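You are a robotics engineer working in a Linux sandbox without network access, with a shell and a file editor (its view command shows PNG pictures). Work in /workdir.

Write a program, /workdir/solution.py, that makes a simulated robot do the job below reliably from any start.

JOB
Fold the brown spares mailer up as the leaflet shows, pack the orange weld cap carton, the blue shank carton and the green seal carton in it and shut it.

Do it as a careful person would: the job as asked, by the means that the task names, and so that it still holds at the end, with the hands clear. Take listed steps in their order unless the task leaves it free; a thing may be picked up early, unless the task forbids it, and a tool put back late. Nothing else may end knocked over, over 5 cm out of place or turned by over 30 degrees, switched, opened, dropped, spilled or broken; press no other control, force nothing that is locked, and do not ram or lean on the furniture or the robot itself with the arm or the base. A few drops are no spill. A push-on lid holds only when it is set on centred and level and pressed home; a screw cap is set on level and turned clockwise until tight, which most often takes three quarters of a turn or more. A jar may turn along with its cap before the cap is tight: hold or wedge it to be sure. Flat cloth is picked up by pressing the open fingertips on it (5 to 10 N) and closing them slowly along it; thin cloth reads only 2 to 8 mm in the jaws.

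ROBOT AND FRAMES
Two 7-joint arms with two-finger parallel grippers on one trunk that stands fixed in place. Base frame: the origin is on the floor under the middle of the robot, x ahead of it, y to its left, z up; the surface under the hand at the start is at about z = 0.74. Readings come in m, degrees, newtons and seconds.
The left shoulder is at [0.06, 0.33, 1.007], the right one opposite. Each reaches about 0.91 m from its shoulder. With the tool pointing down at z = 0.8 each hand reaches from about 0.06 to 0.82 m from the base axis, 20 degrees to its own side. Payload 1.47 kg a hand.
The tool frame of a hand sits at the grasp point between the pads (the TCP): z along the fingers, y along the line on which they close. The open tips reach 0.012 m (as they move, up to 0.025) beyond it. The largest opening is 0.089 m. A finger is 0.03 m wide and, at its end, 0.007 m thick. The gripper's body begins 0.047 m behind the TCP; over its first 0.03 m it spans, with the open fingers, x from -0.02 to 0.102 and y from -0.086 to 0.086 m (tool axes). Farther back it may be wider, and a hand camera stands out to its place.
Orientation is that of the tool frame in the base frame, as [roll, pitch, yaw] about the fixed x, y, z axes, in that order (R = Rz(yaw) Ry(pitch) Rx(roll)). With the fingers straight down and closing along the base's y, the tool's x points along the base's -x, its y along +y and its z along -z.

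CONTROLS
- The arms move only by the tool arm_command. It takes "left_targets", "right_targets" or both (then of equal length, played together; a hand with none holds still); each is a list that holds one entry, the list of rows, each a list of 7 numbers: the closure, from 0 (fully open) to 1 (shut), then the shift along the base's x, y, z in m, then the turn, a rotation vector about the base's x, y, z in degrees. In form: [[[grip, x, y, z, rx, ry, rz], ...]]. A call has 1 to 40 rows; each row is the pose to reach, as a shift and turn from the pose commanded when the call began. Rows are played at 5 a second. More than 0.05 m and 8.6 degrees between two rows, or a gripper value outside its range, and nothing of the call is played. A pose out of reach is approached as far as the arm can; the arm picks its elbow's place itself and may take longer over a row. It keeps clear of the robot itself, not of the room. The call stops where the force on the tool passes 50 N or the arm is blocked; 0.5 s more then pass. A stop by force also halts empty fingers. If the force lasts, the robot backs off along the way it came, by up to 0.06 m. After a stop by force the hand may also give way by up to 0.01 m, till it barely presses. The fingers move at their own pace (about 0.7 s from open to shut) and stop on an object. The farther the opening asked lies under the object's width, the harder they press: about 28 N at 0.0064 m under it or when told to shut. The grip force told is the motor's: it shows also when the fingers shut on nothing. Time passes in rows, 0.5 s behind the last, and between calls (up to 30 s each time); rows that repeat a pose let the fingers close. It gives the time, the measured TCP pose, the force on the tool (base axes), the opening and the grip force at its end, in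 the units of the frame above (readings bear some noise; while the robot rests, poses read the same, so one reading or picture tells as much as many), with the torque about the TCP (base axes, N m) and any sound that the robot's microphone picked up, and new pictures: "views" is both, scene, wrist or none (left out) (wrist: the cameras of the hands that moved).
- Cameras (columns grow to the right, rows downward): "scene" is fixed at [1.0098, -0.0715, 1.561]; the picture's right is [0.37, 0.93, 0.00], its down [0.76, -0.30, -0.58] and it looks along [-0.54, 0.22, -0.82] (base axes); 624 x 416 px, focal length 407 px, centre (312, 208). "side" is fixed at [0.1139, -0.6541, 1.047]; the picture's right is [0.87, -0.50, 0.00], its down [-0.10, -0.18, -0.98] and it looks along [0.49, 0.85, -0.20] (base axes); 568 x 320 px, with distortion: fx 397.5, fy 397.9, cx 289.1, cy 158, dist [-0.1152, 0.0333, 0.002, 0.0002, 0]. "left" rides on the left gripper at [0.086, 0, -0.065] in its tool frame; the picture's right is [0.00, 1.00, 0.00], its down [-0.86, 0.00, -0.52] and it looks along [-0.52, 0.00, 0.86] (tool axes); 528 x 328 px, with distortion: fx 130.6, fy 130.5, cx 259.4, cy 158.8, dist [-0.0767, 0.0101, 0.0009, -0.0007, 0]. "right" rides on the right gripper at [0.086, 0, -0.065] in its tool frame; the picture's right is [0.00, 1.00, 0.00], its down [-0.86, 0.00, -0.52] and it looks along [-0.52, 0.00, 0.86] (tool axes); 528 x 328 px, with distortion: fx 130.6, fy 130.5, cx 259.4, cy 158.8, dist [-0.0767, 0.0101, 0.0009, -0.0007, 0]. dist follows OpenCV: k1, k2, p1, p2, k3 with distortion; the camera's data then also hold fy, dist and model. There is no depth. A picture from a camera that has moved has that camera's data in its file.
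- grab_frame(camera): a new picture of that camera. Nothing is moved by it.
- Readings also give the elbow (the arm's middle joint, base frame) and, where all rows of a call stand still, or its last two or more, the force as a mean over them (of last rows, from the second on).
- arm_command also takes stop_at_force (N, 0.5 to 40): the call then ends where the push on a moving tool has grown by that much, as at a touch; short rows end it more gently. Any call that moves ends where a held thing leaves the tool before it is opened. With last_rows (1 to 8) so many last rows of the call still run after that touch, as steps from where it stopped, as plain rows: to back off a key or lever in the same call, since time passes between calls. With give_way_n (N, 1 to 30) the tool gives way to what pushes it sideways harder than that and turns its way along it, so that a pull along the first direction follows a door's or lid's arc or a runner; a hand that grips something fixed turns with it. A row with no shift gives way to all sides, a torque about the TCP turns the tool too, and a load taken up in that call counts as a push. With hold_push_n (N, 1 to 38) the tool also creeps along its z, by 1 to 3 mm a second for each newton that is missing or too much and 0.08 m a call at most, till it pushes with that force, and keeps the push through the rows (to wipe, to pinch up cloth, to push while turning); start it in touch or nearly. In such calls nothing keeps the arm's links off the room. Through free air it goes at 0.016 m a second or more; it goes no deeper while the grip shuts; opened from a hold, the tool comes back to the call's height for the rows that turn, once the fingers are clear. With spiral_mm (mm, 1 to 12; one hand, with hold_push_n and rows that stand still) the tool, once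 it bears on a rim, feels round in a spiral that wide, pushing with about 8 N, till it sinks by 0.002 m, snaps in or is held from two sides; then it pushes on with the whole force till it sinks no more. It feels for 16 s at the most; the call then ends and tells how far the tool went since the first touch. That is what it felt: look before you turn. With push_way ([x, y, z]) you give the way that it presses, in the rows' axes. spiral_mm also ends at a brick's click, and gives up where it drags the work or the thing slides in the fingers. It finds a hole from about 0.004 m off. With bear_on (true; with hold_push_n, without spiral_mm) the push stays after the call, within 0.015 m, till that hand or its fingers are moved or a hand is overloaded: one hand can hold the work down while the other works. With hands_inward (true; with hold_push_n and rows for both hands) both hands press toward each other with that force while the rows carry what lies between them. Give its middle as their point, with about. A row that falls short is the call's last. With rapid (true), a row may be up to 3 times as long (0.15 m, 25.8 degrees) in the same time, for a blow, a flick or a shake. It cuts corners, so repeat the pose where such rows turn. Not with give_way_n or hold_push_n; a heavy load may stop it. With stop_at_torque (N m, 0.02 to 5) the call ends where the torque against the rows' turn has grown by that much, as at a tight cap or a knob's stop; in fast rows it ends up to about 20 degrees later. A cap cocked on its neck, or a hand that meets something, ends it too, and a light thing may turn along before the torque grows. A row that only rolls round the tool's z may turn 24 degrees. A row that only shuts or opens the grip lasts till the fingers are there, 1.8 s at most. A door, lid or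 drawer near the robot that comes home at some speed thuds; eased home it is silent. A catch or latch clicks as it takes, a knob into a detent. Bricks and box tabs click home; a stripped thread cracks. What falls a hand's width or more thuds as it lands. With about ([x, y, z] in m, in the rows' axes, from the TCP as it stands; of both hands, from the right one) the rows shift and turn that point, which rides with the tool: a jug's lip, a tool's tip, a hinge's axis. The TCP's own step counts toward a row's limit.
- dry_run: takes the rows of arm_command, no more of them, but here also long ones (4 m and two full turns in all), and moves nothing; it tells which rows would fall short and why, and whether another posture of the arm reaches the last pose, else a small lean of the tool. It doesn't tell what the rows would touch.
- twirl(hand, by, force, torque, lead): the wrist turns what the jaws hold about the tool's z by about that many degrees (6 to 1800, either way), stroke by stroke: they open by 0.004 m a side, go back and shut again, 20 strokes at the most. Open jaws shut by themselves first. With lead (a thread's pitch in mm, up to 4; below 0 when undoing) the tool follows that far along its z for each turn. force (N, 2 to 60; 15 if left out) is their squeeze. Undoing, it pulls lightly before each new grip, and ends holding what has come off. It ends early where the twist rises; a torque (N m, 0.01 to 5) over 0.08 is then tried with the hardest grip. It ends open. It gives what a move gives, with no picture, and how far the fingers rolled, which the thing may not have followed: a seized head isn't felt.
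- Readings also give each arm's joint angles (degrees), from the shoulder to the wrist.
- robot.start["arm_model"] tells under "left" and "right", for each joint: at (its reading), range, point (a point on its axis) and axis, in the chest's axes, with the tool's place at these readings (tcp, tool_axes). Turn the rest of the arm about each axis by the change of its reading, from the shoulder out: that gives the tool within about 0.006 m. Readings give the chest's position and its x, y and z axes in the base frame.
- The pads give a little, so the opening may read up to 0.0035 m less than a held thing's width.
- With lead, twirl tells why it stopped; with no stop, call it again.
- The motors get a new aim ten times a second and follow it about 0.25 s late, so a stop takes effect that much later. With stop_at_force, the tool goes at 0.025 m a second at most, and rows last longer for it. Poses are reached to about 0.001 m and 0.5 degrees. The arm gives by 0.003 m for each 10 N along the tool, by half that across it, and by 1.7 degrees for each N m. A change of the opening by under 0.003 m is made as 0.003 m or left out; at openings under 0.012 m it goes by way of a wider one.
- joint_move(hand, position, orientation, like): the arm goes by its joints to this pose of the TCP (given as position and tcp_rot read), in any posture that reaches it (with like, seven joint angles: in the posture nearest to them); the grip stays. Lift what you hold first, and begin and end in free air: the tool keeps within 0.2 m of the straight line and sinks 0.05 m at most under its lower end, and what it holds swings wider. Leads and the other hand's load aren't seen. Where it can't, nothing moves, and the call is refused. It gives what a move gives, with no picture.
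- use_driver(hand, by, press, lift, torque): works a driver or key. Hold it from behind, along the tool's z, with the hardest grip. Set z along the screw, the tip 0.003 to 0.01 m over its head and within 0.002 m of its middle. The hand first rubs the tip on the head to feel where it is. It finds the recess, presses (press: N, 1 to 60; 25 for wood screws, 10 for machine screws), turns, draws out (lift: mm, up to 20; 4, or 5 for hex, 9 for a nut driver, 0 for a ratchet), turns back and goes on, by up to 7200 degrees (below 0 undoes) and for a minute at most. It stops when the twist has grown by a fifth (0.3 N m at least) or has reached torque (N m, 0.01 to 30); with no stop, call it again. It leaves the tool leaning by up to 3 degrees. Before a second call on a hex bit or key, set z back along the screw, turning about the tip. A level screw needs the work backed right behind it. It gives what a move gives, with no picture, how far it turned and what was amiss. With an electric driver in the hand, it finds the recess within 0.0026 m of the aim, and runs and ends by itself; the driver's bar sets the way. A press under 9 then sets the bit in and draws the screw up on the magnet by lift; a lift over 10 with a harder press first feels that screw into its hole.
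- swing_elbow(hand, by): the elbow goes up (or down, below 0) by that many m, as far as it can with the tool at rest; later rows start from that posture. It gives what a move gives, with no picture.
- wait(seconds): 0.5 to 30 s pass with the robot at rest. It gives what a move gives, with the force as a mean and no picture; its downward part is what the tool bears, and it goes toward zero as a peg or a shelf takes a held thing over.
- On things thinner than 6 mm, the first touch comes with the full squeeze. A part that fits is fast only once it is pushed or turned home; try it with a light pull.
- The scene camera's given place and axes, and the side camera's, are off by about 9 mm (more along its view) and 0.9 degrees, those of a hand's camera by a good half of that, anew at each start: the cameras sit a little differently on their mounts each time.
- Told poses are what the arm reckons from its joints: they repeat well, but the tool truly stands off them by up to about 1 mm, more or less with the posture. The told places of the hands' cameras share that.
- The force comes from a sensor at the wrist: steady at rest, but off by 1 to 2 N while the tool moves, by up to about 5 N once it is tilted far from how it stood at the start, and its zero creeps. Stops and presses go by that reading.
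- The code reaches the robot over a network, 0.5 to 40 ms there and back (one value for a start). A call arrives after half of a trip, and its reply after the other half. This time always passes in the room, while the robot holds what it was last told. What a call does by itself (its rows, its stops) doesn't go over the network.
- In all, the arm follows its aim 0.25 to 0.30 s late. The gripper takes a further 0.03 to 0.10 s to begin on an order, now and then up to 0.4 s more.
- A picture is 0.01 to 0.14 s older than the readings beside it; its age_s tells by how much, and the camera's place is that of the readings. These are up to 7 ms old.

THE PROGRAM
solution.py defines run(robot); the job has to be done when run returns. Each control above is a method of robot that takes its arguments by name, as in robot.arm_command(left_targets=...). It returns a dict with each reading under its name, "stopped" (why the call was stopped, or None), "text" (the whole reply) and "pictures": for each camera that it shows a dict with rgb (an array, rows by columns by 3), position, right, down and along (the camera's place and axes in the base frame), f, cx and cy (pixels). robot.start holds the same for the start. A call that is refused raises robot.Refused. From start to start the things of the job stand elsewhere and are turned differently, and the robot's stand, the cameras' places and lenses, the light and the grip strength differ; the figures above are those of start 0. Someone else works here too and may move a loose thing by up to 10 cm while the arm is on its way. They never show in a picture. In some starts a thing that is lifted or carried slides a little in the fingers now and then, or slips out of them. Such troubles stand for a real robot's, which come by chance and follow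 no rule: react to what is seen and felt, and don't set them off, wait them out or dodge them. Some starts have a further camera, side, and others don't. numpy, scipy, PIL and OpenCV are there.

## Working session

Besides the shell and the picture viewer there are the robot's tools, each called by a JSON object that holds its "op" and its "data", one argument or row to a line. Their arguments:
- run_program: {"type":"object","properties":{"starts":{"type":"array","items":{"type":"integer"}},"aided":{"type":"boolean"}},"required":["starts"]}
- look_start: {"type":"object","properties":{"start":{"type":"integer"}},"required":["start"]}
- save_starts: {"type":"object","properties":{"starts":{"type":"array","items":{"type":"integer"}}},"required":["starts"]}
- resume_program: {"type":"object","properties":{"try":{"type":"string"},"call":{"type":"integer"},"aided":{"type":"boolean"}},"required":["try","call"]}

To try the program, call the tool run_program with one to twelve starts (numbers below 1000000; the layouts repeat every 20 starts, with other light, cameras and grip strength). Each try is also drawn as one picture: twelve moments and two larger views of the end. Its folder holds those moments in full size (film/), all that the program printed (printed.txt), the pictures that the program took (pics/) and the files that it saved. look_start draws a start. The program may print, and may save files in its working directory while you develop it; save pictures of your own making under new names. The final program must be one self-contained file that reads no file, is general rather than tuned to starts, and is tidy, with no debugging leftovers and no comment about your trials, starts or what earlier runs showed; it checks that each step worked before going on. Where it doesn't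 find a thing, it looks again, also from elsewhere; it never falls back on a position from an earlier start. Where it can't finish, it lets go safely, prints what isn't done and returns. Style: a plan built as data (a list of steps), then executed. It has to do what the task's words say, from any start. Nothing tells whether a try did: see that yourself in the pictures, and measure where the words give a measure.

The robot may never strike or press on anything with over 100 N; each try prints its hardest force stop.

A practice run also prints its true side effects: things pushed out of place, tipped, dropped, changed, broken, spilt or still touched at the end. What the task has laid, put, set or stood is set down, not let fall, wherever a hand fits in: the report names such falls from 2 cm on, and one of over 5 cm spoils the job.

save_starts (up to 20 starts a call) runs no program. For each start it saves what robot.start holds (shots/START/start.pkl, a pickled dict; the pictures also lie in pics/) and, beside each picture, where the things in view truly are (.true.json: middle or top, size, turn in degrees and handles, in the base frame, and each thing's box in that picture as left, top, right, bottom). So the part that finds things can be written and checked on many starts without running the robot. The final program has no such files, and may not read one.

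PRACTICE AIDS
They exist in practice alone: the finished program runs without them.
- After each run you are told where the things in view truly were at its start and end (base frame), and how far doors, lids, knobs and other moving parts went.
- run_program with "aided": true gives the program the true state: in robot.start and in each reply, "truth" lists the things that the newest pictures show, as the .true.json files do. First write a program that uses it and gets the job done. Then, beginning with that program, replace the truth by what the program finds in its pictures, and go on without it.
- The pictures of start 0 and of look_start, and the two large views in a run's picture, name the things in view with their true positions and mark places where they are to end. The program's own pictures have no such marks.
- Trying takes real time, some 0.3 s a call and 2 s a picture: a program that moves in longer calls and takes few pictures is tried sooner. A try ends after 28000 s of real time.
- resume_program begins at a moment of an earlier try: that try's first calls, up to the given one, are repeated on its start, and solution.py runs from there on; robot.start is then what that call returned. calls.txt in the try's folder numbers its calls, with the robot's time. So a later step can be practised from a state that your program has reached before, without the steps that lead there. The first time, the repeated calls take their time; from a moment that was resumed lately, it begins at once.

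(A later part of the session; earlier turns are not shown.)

```bash
cd /workdir; ls; ls src; cat D; cat L
```

```text
D
L
geo.py
mont.py
pics
rect.py
runs
shots
solution.py
src
start0
top.py
v
__pycache__
blank.py
clear.py
dev.py
fake.py
fold.py
lab.py
motion.py
old
#!/bin/bash
# D "args of dev.main"
printf "import sys; sys.path.insert(0,'/workdir/src')\nimport dev\ndef run(robot): dev.main(robot,$1)\n" > /workdir/solution.py
#!/bin/bash
cat $(ls -d /workdir/runs/* | tail -${1:-1} | head -1)/log.txt | sed 's/  */ /g; s/\[ /[/g; s/ \]/]/g; s/ [lr][bf]e=\(89\|90\)//g; s/ [lr]ow=\(89\|90\)//g; s/ [lr]iw=8[5-9]//g; s/ [lr]wt=9[0-5]//g'
```

```bash
cd /workdir; cat src/motion.py src/blank.py
```

```text
import re

import cv2
import numpy as np
from scipy.spatial.transform import Rotation

HANDS = ('left', 'right')
OPEN = 88.8
TO_BASE = np.array([[0., 1, 0], [-1, 0, 0], [0, 0, 1]])


class Trouble(Exception):
    """A step did not work."""


def cos_sin(degrees):
    return np.array([np.cos(np.radians(degrees)), np.sin(np.radians(degrees))])


def turned(points, degrees):
    c, s = cos_sin(degrees)
    return np.asarray(points, float) @ np.array([[c, s], [-s, c]])


def wrap(degrees, period=360):
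    return (degrees + period / 2) % period - period / 2


def attitude(cam, lean):
    """Tool axes: fingers down, camera toward azimuth cam, body leaning by the vector lean."""
    tilt = Rotation.from_rotvec([-lean[1], lean[0], 0], degrees=True)
    return (tilt * Rotation.from_euler('z', cam, degrees=True)).as_matrix() * [1, -1, -1]


def tip_reach(width):
    """How far the finger tips stand beyond the TCP at this opening."""
    return np.sqrt(55 ** 2 - (width / 2 - 9) ** 2) - 29.9


def pose(x, y, z, cam, lean=(0, 0), width=0):
    """A hand's pose: the point midway between its tips, its attitude and its opening."""
    return np.array([x, y, z, cam, *lean, width], float)


def standing(x, y, z, cam, lean=(0, 0), width=0):
    """The pose whose lowest tip corner is at height z."""
    up = np.abs(attitude(cam, lean)[2])
    return pose(x, y, z + 15 * up[0] + (width / 2 + 7) * up[1], cam, lean, width)


def shifted(p, x=0, y=0, z=0, width=None):
    q = p + [x, y, z, 0, 0, 0, 0]
    q[6] = p[6] if width is None else width
    return q


def mirrored(p, side):
    """A pose written for the right side of the box, on the side +1 (right) or -1 (left)."""
    return p if side > 0 else p * [-1, 1, 1, -1, -1, 1, 1] + [0, 0, 0, 180, 0, 0, 0]


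def placed(p, frame):
    """A pose given in a frame (x, y, yaw), in the table's frame."""
    return np.array([*(turned(p[:2], frame[2]) + frame[:2]), p[2], p[3] + frame[2],
                     *turned(p[4:6], frame[2]), p[6]])


def inverse(frame):
    return np.array([*-turned(frame[:2], -frame[2]), -frame[2]])


class Arms:
    """Moves the hands through poses in the table's frame: mm, x to the right, y ahead, z from the top."""

    def __init__(self, robot):
        self.robot = robot
        self.reply = robot.start
        self.top = 740.
        self.aim = {h: self.measured(h, 270 if h == 'right' else -90) for h in HANDS}

    def tcp(self, p):
        axes = TO_BASE @ attitude(p[3], p[4:6])
        return (TO_BASE @ p[:3] + [0, 0, self.top] - axes[:, 2] * tip_reach(p[6])) / 1000, axes

    def width(self, hand):
        return self.reply[hand + '_grip_width'] * 1000

    def force(self, hand):
        return TO_BASE.T @ self.reply.get(hand + '_mean force', self.reply[hand + '_ft_force'])

    def measured(self, hand, cam=None, width=None):
        cam = self.aim[hand][3] if cam is None else cam
        width = self.width(hand) if width is None else width
        axes = TO_BASE.T @ Rotation.from_euler('xyz', self.reply[hand + '_tcp_rot'], degrees=True).as_matrix()
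        tip = TO_BASE.T @ self.reply[hand + '_position'] * 1000 + axes[:, 2] * tip_reach(width)
        out = np.hypot(*axes[:2, 2])
        lean = -axes[:2, 2] * np.degrees(np.arctan2(out, -axes[2, 2])) / max(out, 1e-9)
        flat = attitude(0, lean).T @ axes[:, 0]
        return pose(*tip - [0, 0, self.top], cam + wrap(np.degrees(np.arctan2(-flat[1], flat[0])) - cam), lean, width)

    def rows(self, paths, speed, hold):
        count = max(map(len, paths.values()))
        paths = {h: np.array([self.aim[h], *p, *[p[-1]] * (count - len(p))]) for h, p in paths.items()}
        rows = {h: [] for h in paths}
        for i in range(count):
            steps = [p[i + 1] - p[i] for p in paths.values()]
            n = max(max(np.linalg.norm(d[:3]) * 5 / speed, (abs(d[3]) + np.hypot(*d[4:6])) / 8) for d in steps)
            for h, p in paths.items():
                rows[h] += list(np.linspace(p[i], p[i + 1], max(1, int(np.ceil(n))) + 1)[1:])
        return {h: r + r[-1:] * hold for h, r in rows.items()}

    def command(self, hand, rows):
        start, start_axes = self.tcp(self.aim[hand])
        out = []
        for p in rows:
            point, axes = self.tcp(p)
            turn = Rotation.from_matrix(axes @ start_axes.T).as_rotvec(degrees=True)
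            out.append([float(np.clip(1 - p[6] / OPEN, 0, 1)), *(point - start).tolist(), *turn.tolist()])
        return [out]

    def move(self, paths, speed=200, hold=0, feel=None):
        """Plays the hands' paths together. With feel (N), ends at a touch and tells whether there was one."""
        rows = self.rows(paths, speed, hold)
        resting = {h: self.aim[h] for h in HANDS if h not in rows}
        options = {} if feel is None else {'stop_at_force': feel}
        while True:
            batch = {h: r[:40] for h, r in rows.items()}
            done = len(next(iter(batch.values())))
            self.reply = self.robot.arm_command(
                **{h + '_targets': self.command(h, r) for h, r in batch.items()}, **options)
            stopped = self.reply['stopped']
            if stopped or 'short by' in self.reply['text']:
                self.aim = {h: self.measured(h, batch[h][done // 2][3] if h in batch else None,
                                             self.aim[h][6] if feel or h not in batch else None) for h in HANDS}
                if stopped and feel:
                    return True
                if not stopped or 'held thing' not in stopped:
                    raise Trouble(f'a hand did not get where it was sent ({stopped})')
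                done = max(1, int(re.search(r'row (\d+)', stopped).group(1)) - 1)
                rows.update({h: [p] * len(next(iter(rows.values()))) for h, p in resting.items()})
            else:
                self.aim.update({h: r[-1] for h, r in batch.items()})
            rows = {h: r[done:] for h, r in rows.items()}
            if not next(iter(rows.values())):
                return False

    def swing(self, hand, p):
        """Goes by the joints to a pose in free air, with the elbow up and the wrist untwisted."""
        side = 1 if hand == 'right' else -1
        bearing = np.degrees(np.arctan2(330 - side * p[0], p[1] - 60))
        roll = wrap(bearing + (90 - p[3]) * side)
        point, axes = self.tcp(shifted(p, width=self.aim[hand][6]))
        self.reply = self.robot.joint_move(
            hand=hand, position=point.tolist(), like=[float(bearing), 0, 0, 115, 0, 70, float(roll)],
            orientation=Rotation.from_matrix(axes).as_euler('xyz', degrees=True).tolist())
        self.aim[hand] = shifted(p, width=self.aim[hand][6])
from motion import *

CARD = 2.5
HINGE_Z = 1.4
BASE_X, BASE_Y = 93.3, 54.1
WALL = 50.5
EAR_X = 90.
LID_Y, TUCK_Y = 105.1, 209.7
WING_X = 82.


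def make_panels():
    """The flat blank in its own frame (mm; y toward the lid): for each panel its parent, crease and outline."""
    def strip(half, y0, y1):
        return [(-half, y0), (half, y0), (half, y1), (-half, y1)]

    panels = {
        'base': (None, (0, 0), (1, 0), strip(BASE_X, -BASE_Y, BASE_Y)),
        'front': ('base', (0, -BASE_Y), (0, -1), strip(EAR_X, -BASE_Y - WALL, -BASE_Y)),
        'back': ('base', (0, BASE_Y), (0, 1), strip(EAR_X, BASE_Y, LID_Y)),
        'lid': ('back', (0, LID_Y), (0, 1), strip(WING_X, LID_Y, TUCK_Y)),
        'tuck': ('lid', (0, TUCK_Y), (0, 1), [(-79, TUCK_Y), (79, TUCK_Y), (79, 234), (73, 248), (59, 254),
                                              (-59, 254), (-73, 248), (-79, 234)]),
    }
    ear = np.array([(90, 56.5), (140.5, 56.5), (140.5, 85), (115, 101.5), (90, 103)])
    for side in (1, -1):
        for name, parent, outline in (
                ('front ear', 'front', ear * [1, -1]), ('back ear', 'back', ear),
                ('wing', 'lid', [(WING_X, 108), (96, 113), (108, 127), (124, 152), (124, 188), (WING_X, 202)]),
                ('outer', 'base', [(BASE_X, -54), (144.4, -54), (144.4, 54), (BASE_X, 54)]),
                ('top', ('outer', side), [(144.4, -51), (151.2, -51), (151.2, 51), (144.4, 51)]),
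                ('inner', ('top', side), [(151.2, -51), (200, -48), (200, 48), (151.2, 51)])):
            outline = np.multiply(outline, [side, 1])
            panels[name, side] = parent, outline[0], (side, 0), outline
    return panels


PANELS = make_panels()


def panel_places(angles):
    """Each panel's turn and shift from its flat place, for the given angles of the creases."""
    places = {None: (np.eye(3), np.zeros(3))}
    for name, (parent, crease, out, _) in PANELS.items():
        axes, shift = places[parent]
        fold = cv2.Rodrigues(np.radians(angles.get(name, 0.)) * np.array([out[1], -out[0], 0.]))[0]
        pivot = np.array([*crease, HINGE_Z])
        places[name] = axes @ fold, shift + axes @ (pivot - fold @ pivot)
    return places
```

```bash
cd /workdir; cat src/fold.py; cat src/dev.py
```

```text
from blank import *

OVERHANG = 20.
DWELL = 30


def pushing(angle, length, lean, depth, near=7, far=-7):
    """Where the tips stand (outward, up; from the hinge) when a finger holds a panel at angle by its free edge.

    The hand leans outward by lean. The finger's two faces are near and far ahead of the hand's middle,
    and it reaches depth past the edge."""
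    along, normal = cos_sin(angle), cos_sin(angle - 90)
    shank, ahead = cos_sin(90 - lean), cos_sin(180 - lean)
    tip = length * along + CARD / 2 * normal - depth * (shank if angle < 90 - lean else along)
    return tip + normal * max(0, (near - far) * normal @ ahead) - near * ahead + [0, HINGE_Z]


def girth(cam, lean, direction):
    """How far the shut finger tips stand out from their middle in a direction."""
    return np.abs(direction @ attitude(cam, lean)[:2, :2]) @ [15, 7]


class Folder:
    def go(self, speed=200, hold=0, feel=None, side=1, **paths):
        """Moves hands in the box's frame. For side -1, paths and hands are mirrored."""
        paths = {h if side > 0 else HANDS[h == 'left']:
                 [placed(mirrored(p, side), self.box) for p in np.atleast_2d(path)] for h, path in paths.items()}
        return self.arms.move(paths, speed, hold, feel)

    def aim(self, hand, side=1):
        return mirrored(placed(self.arms.aim[hand if side > 0 else HANDS[hand == 'left']], inverse(self.box)), side)

    def rise(self, hand, z, side=1):
        p = self.aim(hand, side)
        return shifted(p, z=max(0, z - p[2]))

    def stand_by(self, left, right, side=1):
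        """Brings the hands to either side of the box, with their cameras toward these azimuths."""
        for hand in HANDS:
            if abs(self.arms.reply[hand + '_joint angles'][2]) > 60:
                p = self.arms.aim[hand]
                high = pose(-270 if hand == 'left' else 270, self.box[1], 260, p[3], width=p[6])
                self.arms.move({hand: [shifted(p, z=max(0, 110 - p[2])), shifted(high, z=-130), high]})
                self.arms.swing(hand, high)
        self.go(side=side, **{h: [self.rise(h, 110, side), pose(x, 0, 110, self.aim(h, side)[3], width=self.aim(h, side)[6]),
                                  pose(x, 0, 110, cam)] for h, x, cam in (('left', -250, left), ('right', 250, right))})

    def hold_down(self, p, side=1):
        """Presses the left hand (mirrored: the right) on the card with its tips."""
        self.go(left=shifted(p, z=25), side=side)
        inward = placed(mirrored(pose(-330, 60, 0, 0), side), inverse(self.box))[:2] * [side, 1] - p[:2]
        self.go(left=[shifted(p, z=4), p, shifted(p, *3.5 * inward / np.hypot(*inward), -11)], speed=40, hold=1, side=side)

    def hold_chain(self, side):
        self.hold_down(standing(-172, 0, CARD, 180, (-20, 0), 80), side)

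    def home(self):
        self.arms.swing('left', pose(-250, 400, 260, 180))
        self.arms.swing('right', pose(250, 400, 260, 0))
        self.arms.move({h: [shifted(self.arms.aim[h], width=0)] for h in HANDS})

    def steer(self, corner, frames):
        """Cages the flat blank between a finger in one of its corners and one in the opposite, and slides it."""
        def fingers(frame, play, z):
            c, s = np.abs(cos_sin(frame[2]))
            spot = turned(corner * np.array([140.5 + play + 15 * c + 7 * s, 52 + play + 15 * s + 7 * c]), frame[2])
            return pose(*(frame[:2] - spot), z, 180), pose(*(frame[:2] + spot), z, 0)

        def play(stations, speed):
            self.arms.move(dict(zip(HANDS, map(list, zip(*stations)))), speed)

        play([fingers(frames[0], 14, 70), fingers(frames[0], 14, 10)], 200)
        play([fingers(frames[0], 14, 0), fingers(frames[0], 0.7, 0)], 40)
        play([fingers(f, 0.7, 0) for f in frames], 80)
        play([fingers(frames[-1], 6, 0), fingers(frames[-1], 8, 70)], 150)
        self.box = frames[-1]

    def place_blank(self):
        goal = np.array([-10, self.edge + BASE_Y + WALL - OVERHANG, 0])
        middle = goal[:2] + [0, 44]
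        yaw = self.box[2]
        frames = [self.box] + [np.array([*(middle - turned([0, 44], a)), a]) for a in np.linspace(yaw, 0, int(abs(yaw) / 5) + 2)]
        self.steer(np.array([1, -np.sign(yaw)]), frames)

    def front_path(self, angles, hinge, length, x, lean, width):
        return [pose(x, hinge - out, up, 180, (0, -lean), width)
                for out, up in (pushing(a, length, lean, np.interp(a, [30, 90], [16, 11]), -width / 2, -width / 2 - 7) for a in angles)]

    def crease_back(self):
        """Holds the back wall down and tips the base up by its overhanging front edge."""
        def tipped(*angles):
            return self.front_path(angles, BASE_Y, 2 * BASE_Y + WALL, 55, 35, 30)

        hook = tipped(0)[0]
        holder = standing(-30, 73, CARD, 90, (0, 28), OPEN)
        self.go(right=pose(150, -60, 90, 180))
        self.go(left=shifted(holder, z=60), right=shifted(hook, y=-20, z=50))
        self.hold_down(holder)
        self.go(right=[shifted(hook, y=-18, z=-2), shifted(hook, z=-1)], speed=60)
        self.go(right=tipped(*range(0, 89, 4)), speed=100)
        self.note('tipped')
        self.go(right=tipped(*range(84, 35, -6)))
        self.go(left=[shifted(holder, z=30), pose(-30, 85, 120, 90, (0, 5), OPEN)])
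        self.note('holder off')
        self.go(right=tipped(*range(32, -1, -4)), speed=100)

    def stand_front(self):
        """Holds the base down, lifts the front wall by its edge and folds it over, so that it springs back upright."""
        def raised(*angles):
            return self.front_path(angles, -BASE_Y, WALL, 55, 35, 30)

        def pushed(angle, reach, depth=0):
            out, up = pushing(angle, reach, 25, depth)
            return pose(55, -BASE_Y - out, up, 180, (0, -25))

        self.hold_down(standing(-36, 17, CARD, 90, (0, -4), OPEN))
        self.go(right=raised(*range(0, 106, 5)), speed=50)
        self.note('raised')
        back = raised(85, 70, 55, 45)
        self.go(right=back + [shifted(back[-1], y=-25, z=25)])
        over = [pushed(a, WALL, 12) for a in (40, 50, 60, 75, 90, 105, 120)] + [pushed(140, 38), pushed(160, 35)]
        self.go(right=[shifted(over[0], y=-25, z=15), shifted(over[0], y=-12)], hold=2)
        self.go(right=over + [pushed(166, 35)], speed=60, hold=DWELL)
        self.note('pressed')
        self.go(right=over[:2:-1] + [shifted(over[3], y=-15, z=30), pose(130, -90, 130, 180)], speed=120)
        self.go(left=self.rise('left', 130))

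    def stand_back(self):
        """Holds a side panel down and folds the lid and back wall over, so that they spring back upright."""
        def pushed(angle, reach):
            out, up = reach * cos_sin(angle) + CARD / 2 * cos_sin(angle - 90)
            far = np.interp(reach, [60, 176], [0, 1])
            return pose(80 * far - 40, BASE_Y + out + 7, HINGE_Z + up - (24 if angle <= 90 else 0), 0,
                        (15 * far, 10 - 10 * far))

        self.go(left=pose(-190, 0, 130, 180, (-20, 0), 80), right=pose(160, 0, 130, 0, (15, 0)))
        self.hold_chain(1)
        up = [pushed(a, 200) for a in range(30, 91, 10)]
        over = [pushed(a, 176) for a in (100, 110, 122)] + [pushed(126, 110), pushed(124, 46), pushed(145, 42)]
        self.go(right=[shifted(up[0], x=120, y=12, z=60), shifted(up[0], y=12, z=60), shifted(up[0], y=12)])
        self.go(right=up + over, speed=150)
        self.go(right=pushed(168, 38), speed=40, hold=DWELL)
        self.note('pressed')
        self.go(right=over[::-1] + up[:-4:-1] + [shifted(up[-3], y=10, z=45), shifted(up[-3], x=170, y=10, z=45)])
        self.go(left=self.rise('left', 70), right=pose(210, 0, 70, 0))

    def square_up(self):
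        """Pushes the box away from the edge by its side panels, which also sets it straight."""
        def both(x, y, z):
            return dict(left=standing(-x, y, z, 180, (12, 0)), right=standing(x, y, z, 0, (-12, 0)))

        self.go(**both(180, -74, 40))
        self.go(**both(180, -74, 0), speed=80)
        self.box = np.array([self.box[0], max(self.box[1] + 14, 400), 0])
        self.go(**both(180, -57.5, 0), speed=60)
        self.go(**both(184, -64, 70))

    def fold_ears(self, side):
        """Holds the far side panel down and folds the two ears over, keeping clear of the lid's wing."""
        def pushed(end, angle, cam, lean):
            along, normal = cos_sin(angle) * [1, -end], cos_sin(angle - 90) * [1, -end]
            spot = np.interp(angle, [0, 90], [41, 34]) * along + (girth(cam, lean, normal) + CARD / 2) * normal
            return pose(*spot + [EAR_X, end * (BASE_Y + 3)], 24, cam, lean)

        angles = range(0, 145, 12)
        back = [pushed(1, a, np.interp(a, [0, 70], [188, 168]),
                       (np.interp(a, [0, 45, 105], [45, 38, 3]), np.interp(a, [0, 80], [-12, -24]))) for a in angles]
        front = [pushed(-1, a, 210, (0, -8)) for a in angles]
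        self.stand_by(180, 190, side)
        self.hold_chain(side)
        for path, y in ((back, 18), (front, -22)):
            self.go(right=[shifted(path[0], x=70, y=y, z=55), shifted(path[0], x=60, y=y, z=10)], side=side)
            self.go(right=[shifted(path[0], y=y)] + path, speed=70, hold=DWELL, side=side)
            self.note('pressed')
            self.go(right=path[:3:-1] + [shifted(path[4], x=50, z=20), shifted(path[4], x=70, z=60)], speed=120, side=side)
        self.go(left=self.rise('left', 90, side), side=side)

    def roll_side(self, side):
        """Grips the far side, lifts the box to get a finger under the side panel, and rolls that over the ears."""
        def pushed(hinge, length, angle, lean, cam):
            half = girth(cam, (0, 0), [1, 0])
            out, up = np.add(hinge, pushing(angle, length, lean, 14, half, -half))
            return pose(out, -8, up, cam, (lean, 0))

        def astride(x, z, width):
            return pose(x, -8, z, 270, (0, -5), width)

        grip = pose(-EAR_X, 0, 18, -90, (0, -8))
        start = pushed((BASE_X, 0), 106.7, 18, 38, 200)
        self.stand_by(-90, 200, side)
        self.go(left=shifted(grip, z=60, width=34), right=shifted(start, x=35, z=70), side=side)
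        self.go(left=shifted(grip, width=34), right=shifted(start, x=35), speed=50, side=side)
        self.go(left=grip, hold=3, side=side)
        self.note('pinched')
        self.go(left=shifted(grip, z=-10), speed=20, hold=2, side=side)
        self.note('pressed')
        self.go(left=shifted(grip, z=10) + [0, 0, 0, 0, -6, 0, 0], speed=50, side=side)
        self.go(right=start, speed=80, side=side)
        self.note('under')
        self.go(left=shifted(grip, z=-7), speed=50, side=side)
        self.go(right=[pushed((BASE_X, 0), 106.7, a, np.interp(a, [40, 85], [38, 5]), np.interp(a, [55, 95], [200, 270]))
                       for a in range(20, 96, 5)], speed=90, side=side)
        self.note('upright')
        self.go(right=shifted(self.aim('right', side), x=20, width=40), speed=25, hold=1, side=side)
        self.go(right=[shifted(pushed((BASE_X - 3, 53), 50, a, 0, 270), x=20, width=40) for a in range(105, 166, 15)],
                speed=70, side=side)
        self.note('over')
        self.go(right=[astride(78, 45, 36), astride(78, 22, 36)], speed=40, hold=10, side=side)
        self.note('down')
        self.go(right=[astride(83, 18, 26), astride(86, 19, 18)], speed=10, hold=2, side=side)
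        self.note('near')
        self.go(right=[astride(90, 21, 10), astride(90, 21, 0)], speed=10, hold=3, side=side)
        self.note('shut')
        self.go(right=astride(90, 20, 36), hold=3, side=side)
        self.note('open')
        self.go(right=[astride(90, 66, 36), astride(89, 66, 0)], speed=80, hold=2, side=side)
        self.go(right=astride(89, 39, 0), speed=20, hold=3, side=side)
        self.note('top')
        self.go(right=astride(89, 70, 0), left=shifted(grip, z=-5), side=side)
        self.go(left=shifted(grip, z=-5, width=34), hold=2, side=side)
        self.go(left=self.rise('left', 80, side), side=side)

    def fold_tuck(self, most=165):
        """Grips the lid by its left wing and folds the tuck flap over."""
        def pushed(angle):
            lean = np.interp(angle, [60, 150], [0, -28])
            out, up = pushing(90 + angle, 44, lean, 12)
            return pose(15, BASE_Y + out, TUCK_Y - BASE_Y + up, 180, (0, lean))

        grip = pose(-72, BASE_Y, 97, 180, (-50, 0))
        outside = shifted(grip, x=-70, z=58, width=44)
        path = [pushed(a) for a in np.linspace(0, most, 12)]
        self.stand_by(180, 180)
        self.go(left=outside, right=[pose(250, 0, 240, 180), shifted(path[0], y=25, z=50)])
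        self.go(left=shifted(grip, width=44), right=shifted(path[0], y=25), speed=60)
        self.go(left=grip, hold=3)
        self.note('pinched')
        self.go(right=path, speed=60, hold=DWELL)
        self.note('pressed')
        self.go(right=path[:5:-1] + [shifted(path[6], y=-10, z=60)], speed=100)
        self.go(left=shifted(grip, width=44), hold=2)
        self.go(left=outside, right=pose(250, 0, 220, 180), speed=120)

    def fold_wing(self, side, most=160):
        """Grips the front wall and folds a wing over, low down and under the tuck flap."""
        def pushed(angle):
            along, normal = cos_sin(-angle), cos_sin(90 - angle)
            cam, lean = 20, (np.interp(angle, [30, 120], [12, 32]), np.interp(angle, [20, 120], [8, -12]))
            spot = np.interp(angle, [60, 130], [33, 26]) * along + (girth(cam, lean, normal) + CARD / 2) * normal
            return pose(*spot + [WING_X, BASE_Y], 97, cam, lean)

        grip = pose(-50, -BASE_Y, 24, 180, (-12, 0))
        path = [pushed(a) for a in np.linspace(0, most, 12)]
        self.stand_by(180, 20, side)
        self.go(left=shifted(grip, z=60, width=30), right=[shifted(path[0], x=90, y=20), shifted(path[0], x=45, y=20)], side=side)
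        self.go(left=shifted(grip, width=30), right=shifted(path[0], y=20), speed=50, side=side)
        self.go(left=grip, hold=3, side=side)
        self.go(right=path[:5], speed=60, side=side)
        self.note('half')
        self.go(right=path[5:], speed=60, hold=DWELL, side=side)
        self.note('pressed')
        self.go(right=path[:4:-1] + [shifted(path[5], x=70)], speed=100, side=side)
        self.go(left=shifted(grip, width=30), hold=2, side=side)
        self.go(left=shifted(grip, z=60, width=30), side=side)

    def shut(self):
        """One hand steadies the front wall and guides the tuck flap in, the other swings the lid down."""
        def pushed(angle, x=-50):
            out, up = pushing(90 + angle, TUCK_Y - LID_Y, 0, 16)
            return pose(x, BASE_Y + out, LID_Y - BASE_Y + up, 180, (-18, 0))

        guide = pose(54, -BASE_Y - 11, 50, 270, (0, -15))
        self.stand_by(180, 270)
        self.go(left=[pose(-250, 0, 200, 180), shifted(pushed(0), y=25, z=60)], right=shifted(guide, y=-10, z=40))
        self.go(left=shifted(pushed(0), y=25), right=shifted(guide, z=4), speed=60)
        self.go(right=shifted(guide, z=-6), speed=20, hold=1)
        self.note('guide', ('left', 'right'))
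        for a, b in ((0, 40), (40, 62), (62, 72), (72, 80)):
            self.go(left=[pushed(c) for c in np.linspace(a, b, 5)], speed=50)
            self.note('lid', ('left',))
        self.go(right=[shifted(guide, z=4), shifted(guide, x=150, y=-40, z=40)], speed=100)
        for z in (0, -4, -8):
            self.go(left=shifted(pushed(90), z=z), speed=20, hold=DWELL if z == -8 else 2)
            self.note('lid', ('left',))
        self.go(left=self.rise('left', 170), speed=60)
        self.note('off', ('left',))


PLAN = [
    ('home',), ('locate',), ('place_blank',), ('crease_back',), ('stand_front',), ('stand_back',), ('locate',), ('square_up',),
    ('fold_ears', 1), ('fold_ears', -1), ('locate',), ('roll_side', -1), ('roll_side', 1),
    ('locate',), ('fold_tuck',), ('fold_wing', 1), ('fold_wing', -1), ('locate',), ('shut',),
]
import sys,os,glob,pickle,builtins,traceback
import numpy as np
from motion import *
import fold
np.set_printoptions(precision=1,suppress=True,linewidth=200)
_f=open('log.txt','a')
def print(*a): builtins.print(*a,file=_f,flush=True)
EDGE={11:313}
class Rb:
    def __init__(s,rb,n): s.rb=rb; s.n=n; s.start=rb.start; s.Refused=rb.Refused; s.truth={}; s.take(rb.start)
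    def take(s,r):
        for t in r.get('truth') or []: s.truth[t['name'].replace('brown spares mailer ','')]=t
    def __getattr__(s,k):
        def f(**kw):
            s.n+=1; r=getattr(s.rb,k)(**kw)
            if k=='grab_frame': s.take(r)
            for l in r['text'].split('\n'):
                if 'sound' in l.lower() or 'click' in l or 'heard' in l or 'short' in l: print('  !',s.n,l[:200])
            if r.get('stopped'): print('  stop',s.n,r['stopped'][:150])
            return r
        return f
class Dev(fold.Folder):
    cams=('scene',); quiet=()
    def see(s,cams=None):
        s.rb.truth={}
        for c in cams or s.cams: s.rb.grab_frame(camera=c)
    def tbox(s):
        m=s.rb.truth['brown spares mailer']; return np.array([-m['centre'][1]*1000,m['centre'][0]*1000,wrap(m['yaw']+90)])
    def locate(s):
        s.see(('scene',)); s.box=s.tbox(); s.edge=291
    def note(s,lab,cams=None):
        if lab in s.quiet or s.step in s.quiet and lab!='end': return
        s.see(cams or (("right",) if s.cams==("work",) and s.side>0 else ("left",) if s.cams==("work",) else None)); A=s.arms
        ab=lambda n:''.join(x[0] for x in n.split()) if n!='lid' else 'lid'
        m=s.rb.truth.get('brown spares mailer'); o=''
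        if m and hasattr(s,'box'): o=f"d{s.tbox()-s.box} t{m['tilt']}"
        print(f'[{s.rb.n}]',lab,o,' '.join(f"{ab(n)}={t['now']:.0f}" for n,t in sorted(s.rb.truth.items()) if 'now' in t and abs(t['now'])>1.5),'|',
          *[f"{h[0]} e{A.measured(h,width=A.aim[h][6])[:3]-A.aim[h][:3]} F{A.force(h)} w{A.width(h):.1f}/{A.reply[h+'_grip_force']:.0f} q3={A.reply[h+'_joint angles'][2]:.0f}" for h in HANDS])
def main(robot,resume=None,stop=99,cls=Dev,plan=None,**kw):
    plan=plan or fold.PLAN
    j=cls(); k0=0; hist={}; j.rb=Rb(robot,0); j.arms=Arms(j.rb)
    if resume:
        hist=pickle.load(open(glob.glob(f'/workdir/runs/{resume[0]:03d}_*/hist.pkl')[0],'rb')); k0=resume[1]
        if k0 not in hist: hist[k0]=(resume[2],{},hist[max(hist)][2])
        j.rb.n,a,d=hist[k0]; j.__dict__.update(d); j.arms.__dict__.update(a)
    j.__dict__.update(kw)
    for k,(name,*args) in enumerate(plan+[('done',)]):
        if k<k0: continue
        hist[k]=pickle.loads(pickle.dumps((j.rb.n,{a:b for a,b in j.arms.__dict__.items() if a in('aim','top')},{a:b for a,b in j.__dict__.items() if a not in('rb','arms','cams','quiet','side')})))
        pickle.dump(hist,open('hist.pkl','wb'))
        print(f'== {k} {name} {args} @{j.rb.n}')
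        if k>=stop or name=='done': break
        j.step=name; j.side=args[0] if args and args[0] in (1,-1) else 1
        try: getattr(j,name)(*args)
        except Exception as e:
            print(traceback.format_exc(-3)[-600:]); print(*[np.round(j.arms.reply[h+'_joint angles']) for h in HANDS]); j.quiet=(); j.note('fail',('scene','left','right')); return
        if k>1 and name!='locate': j.note('end')
```

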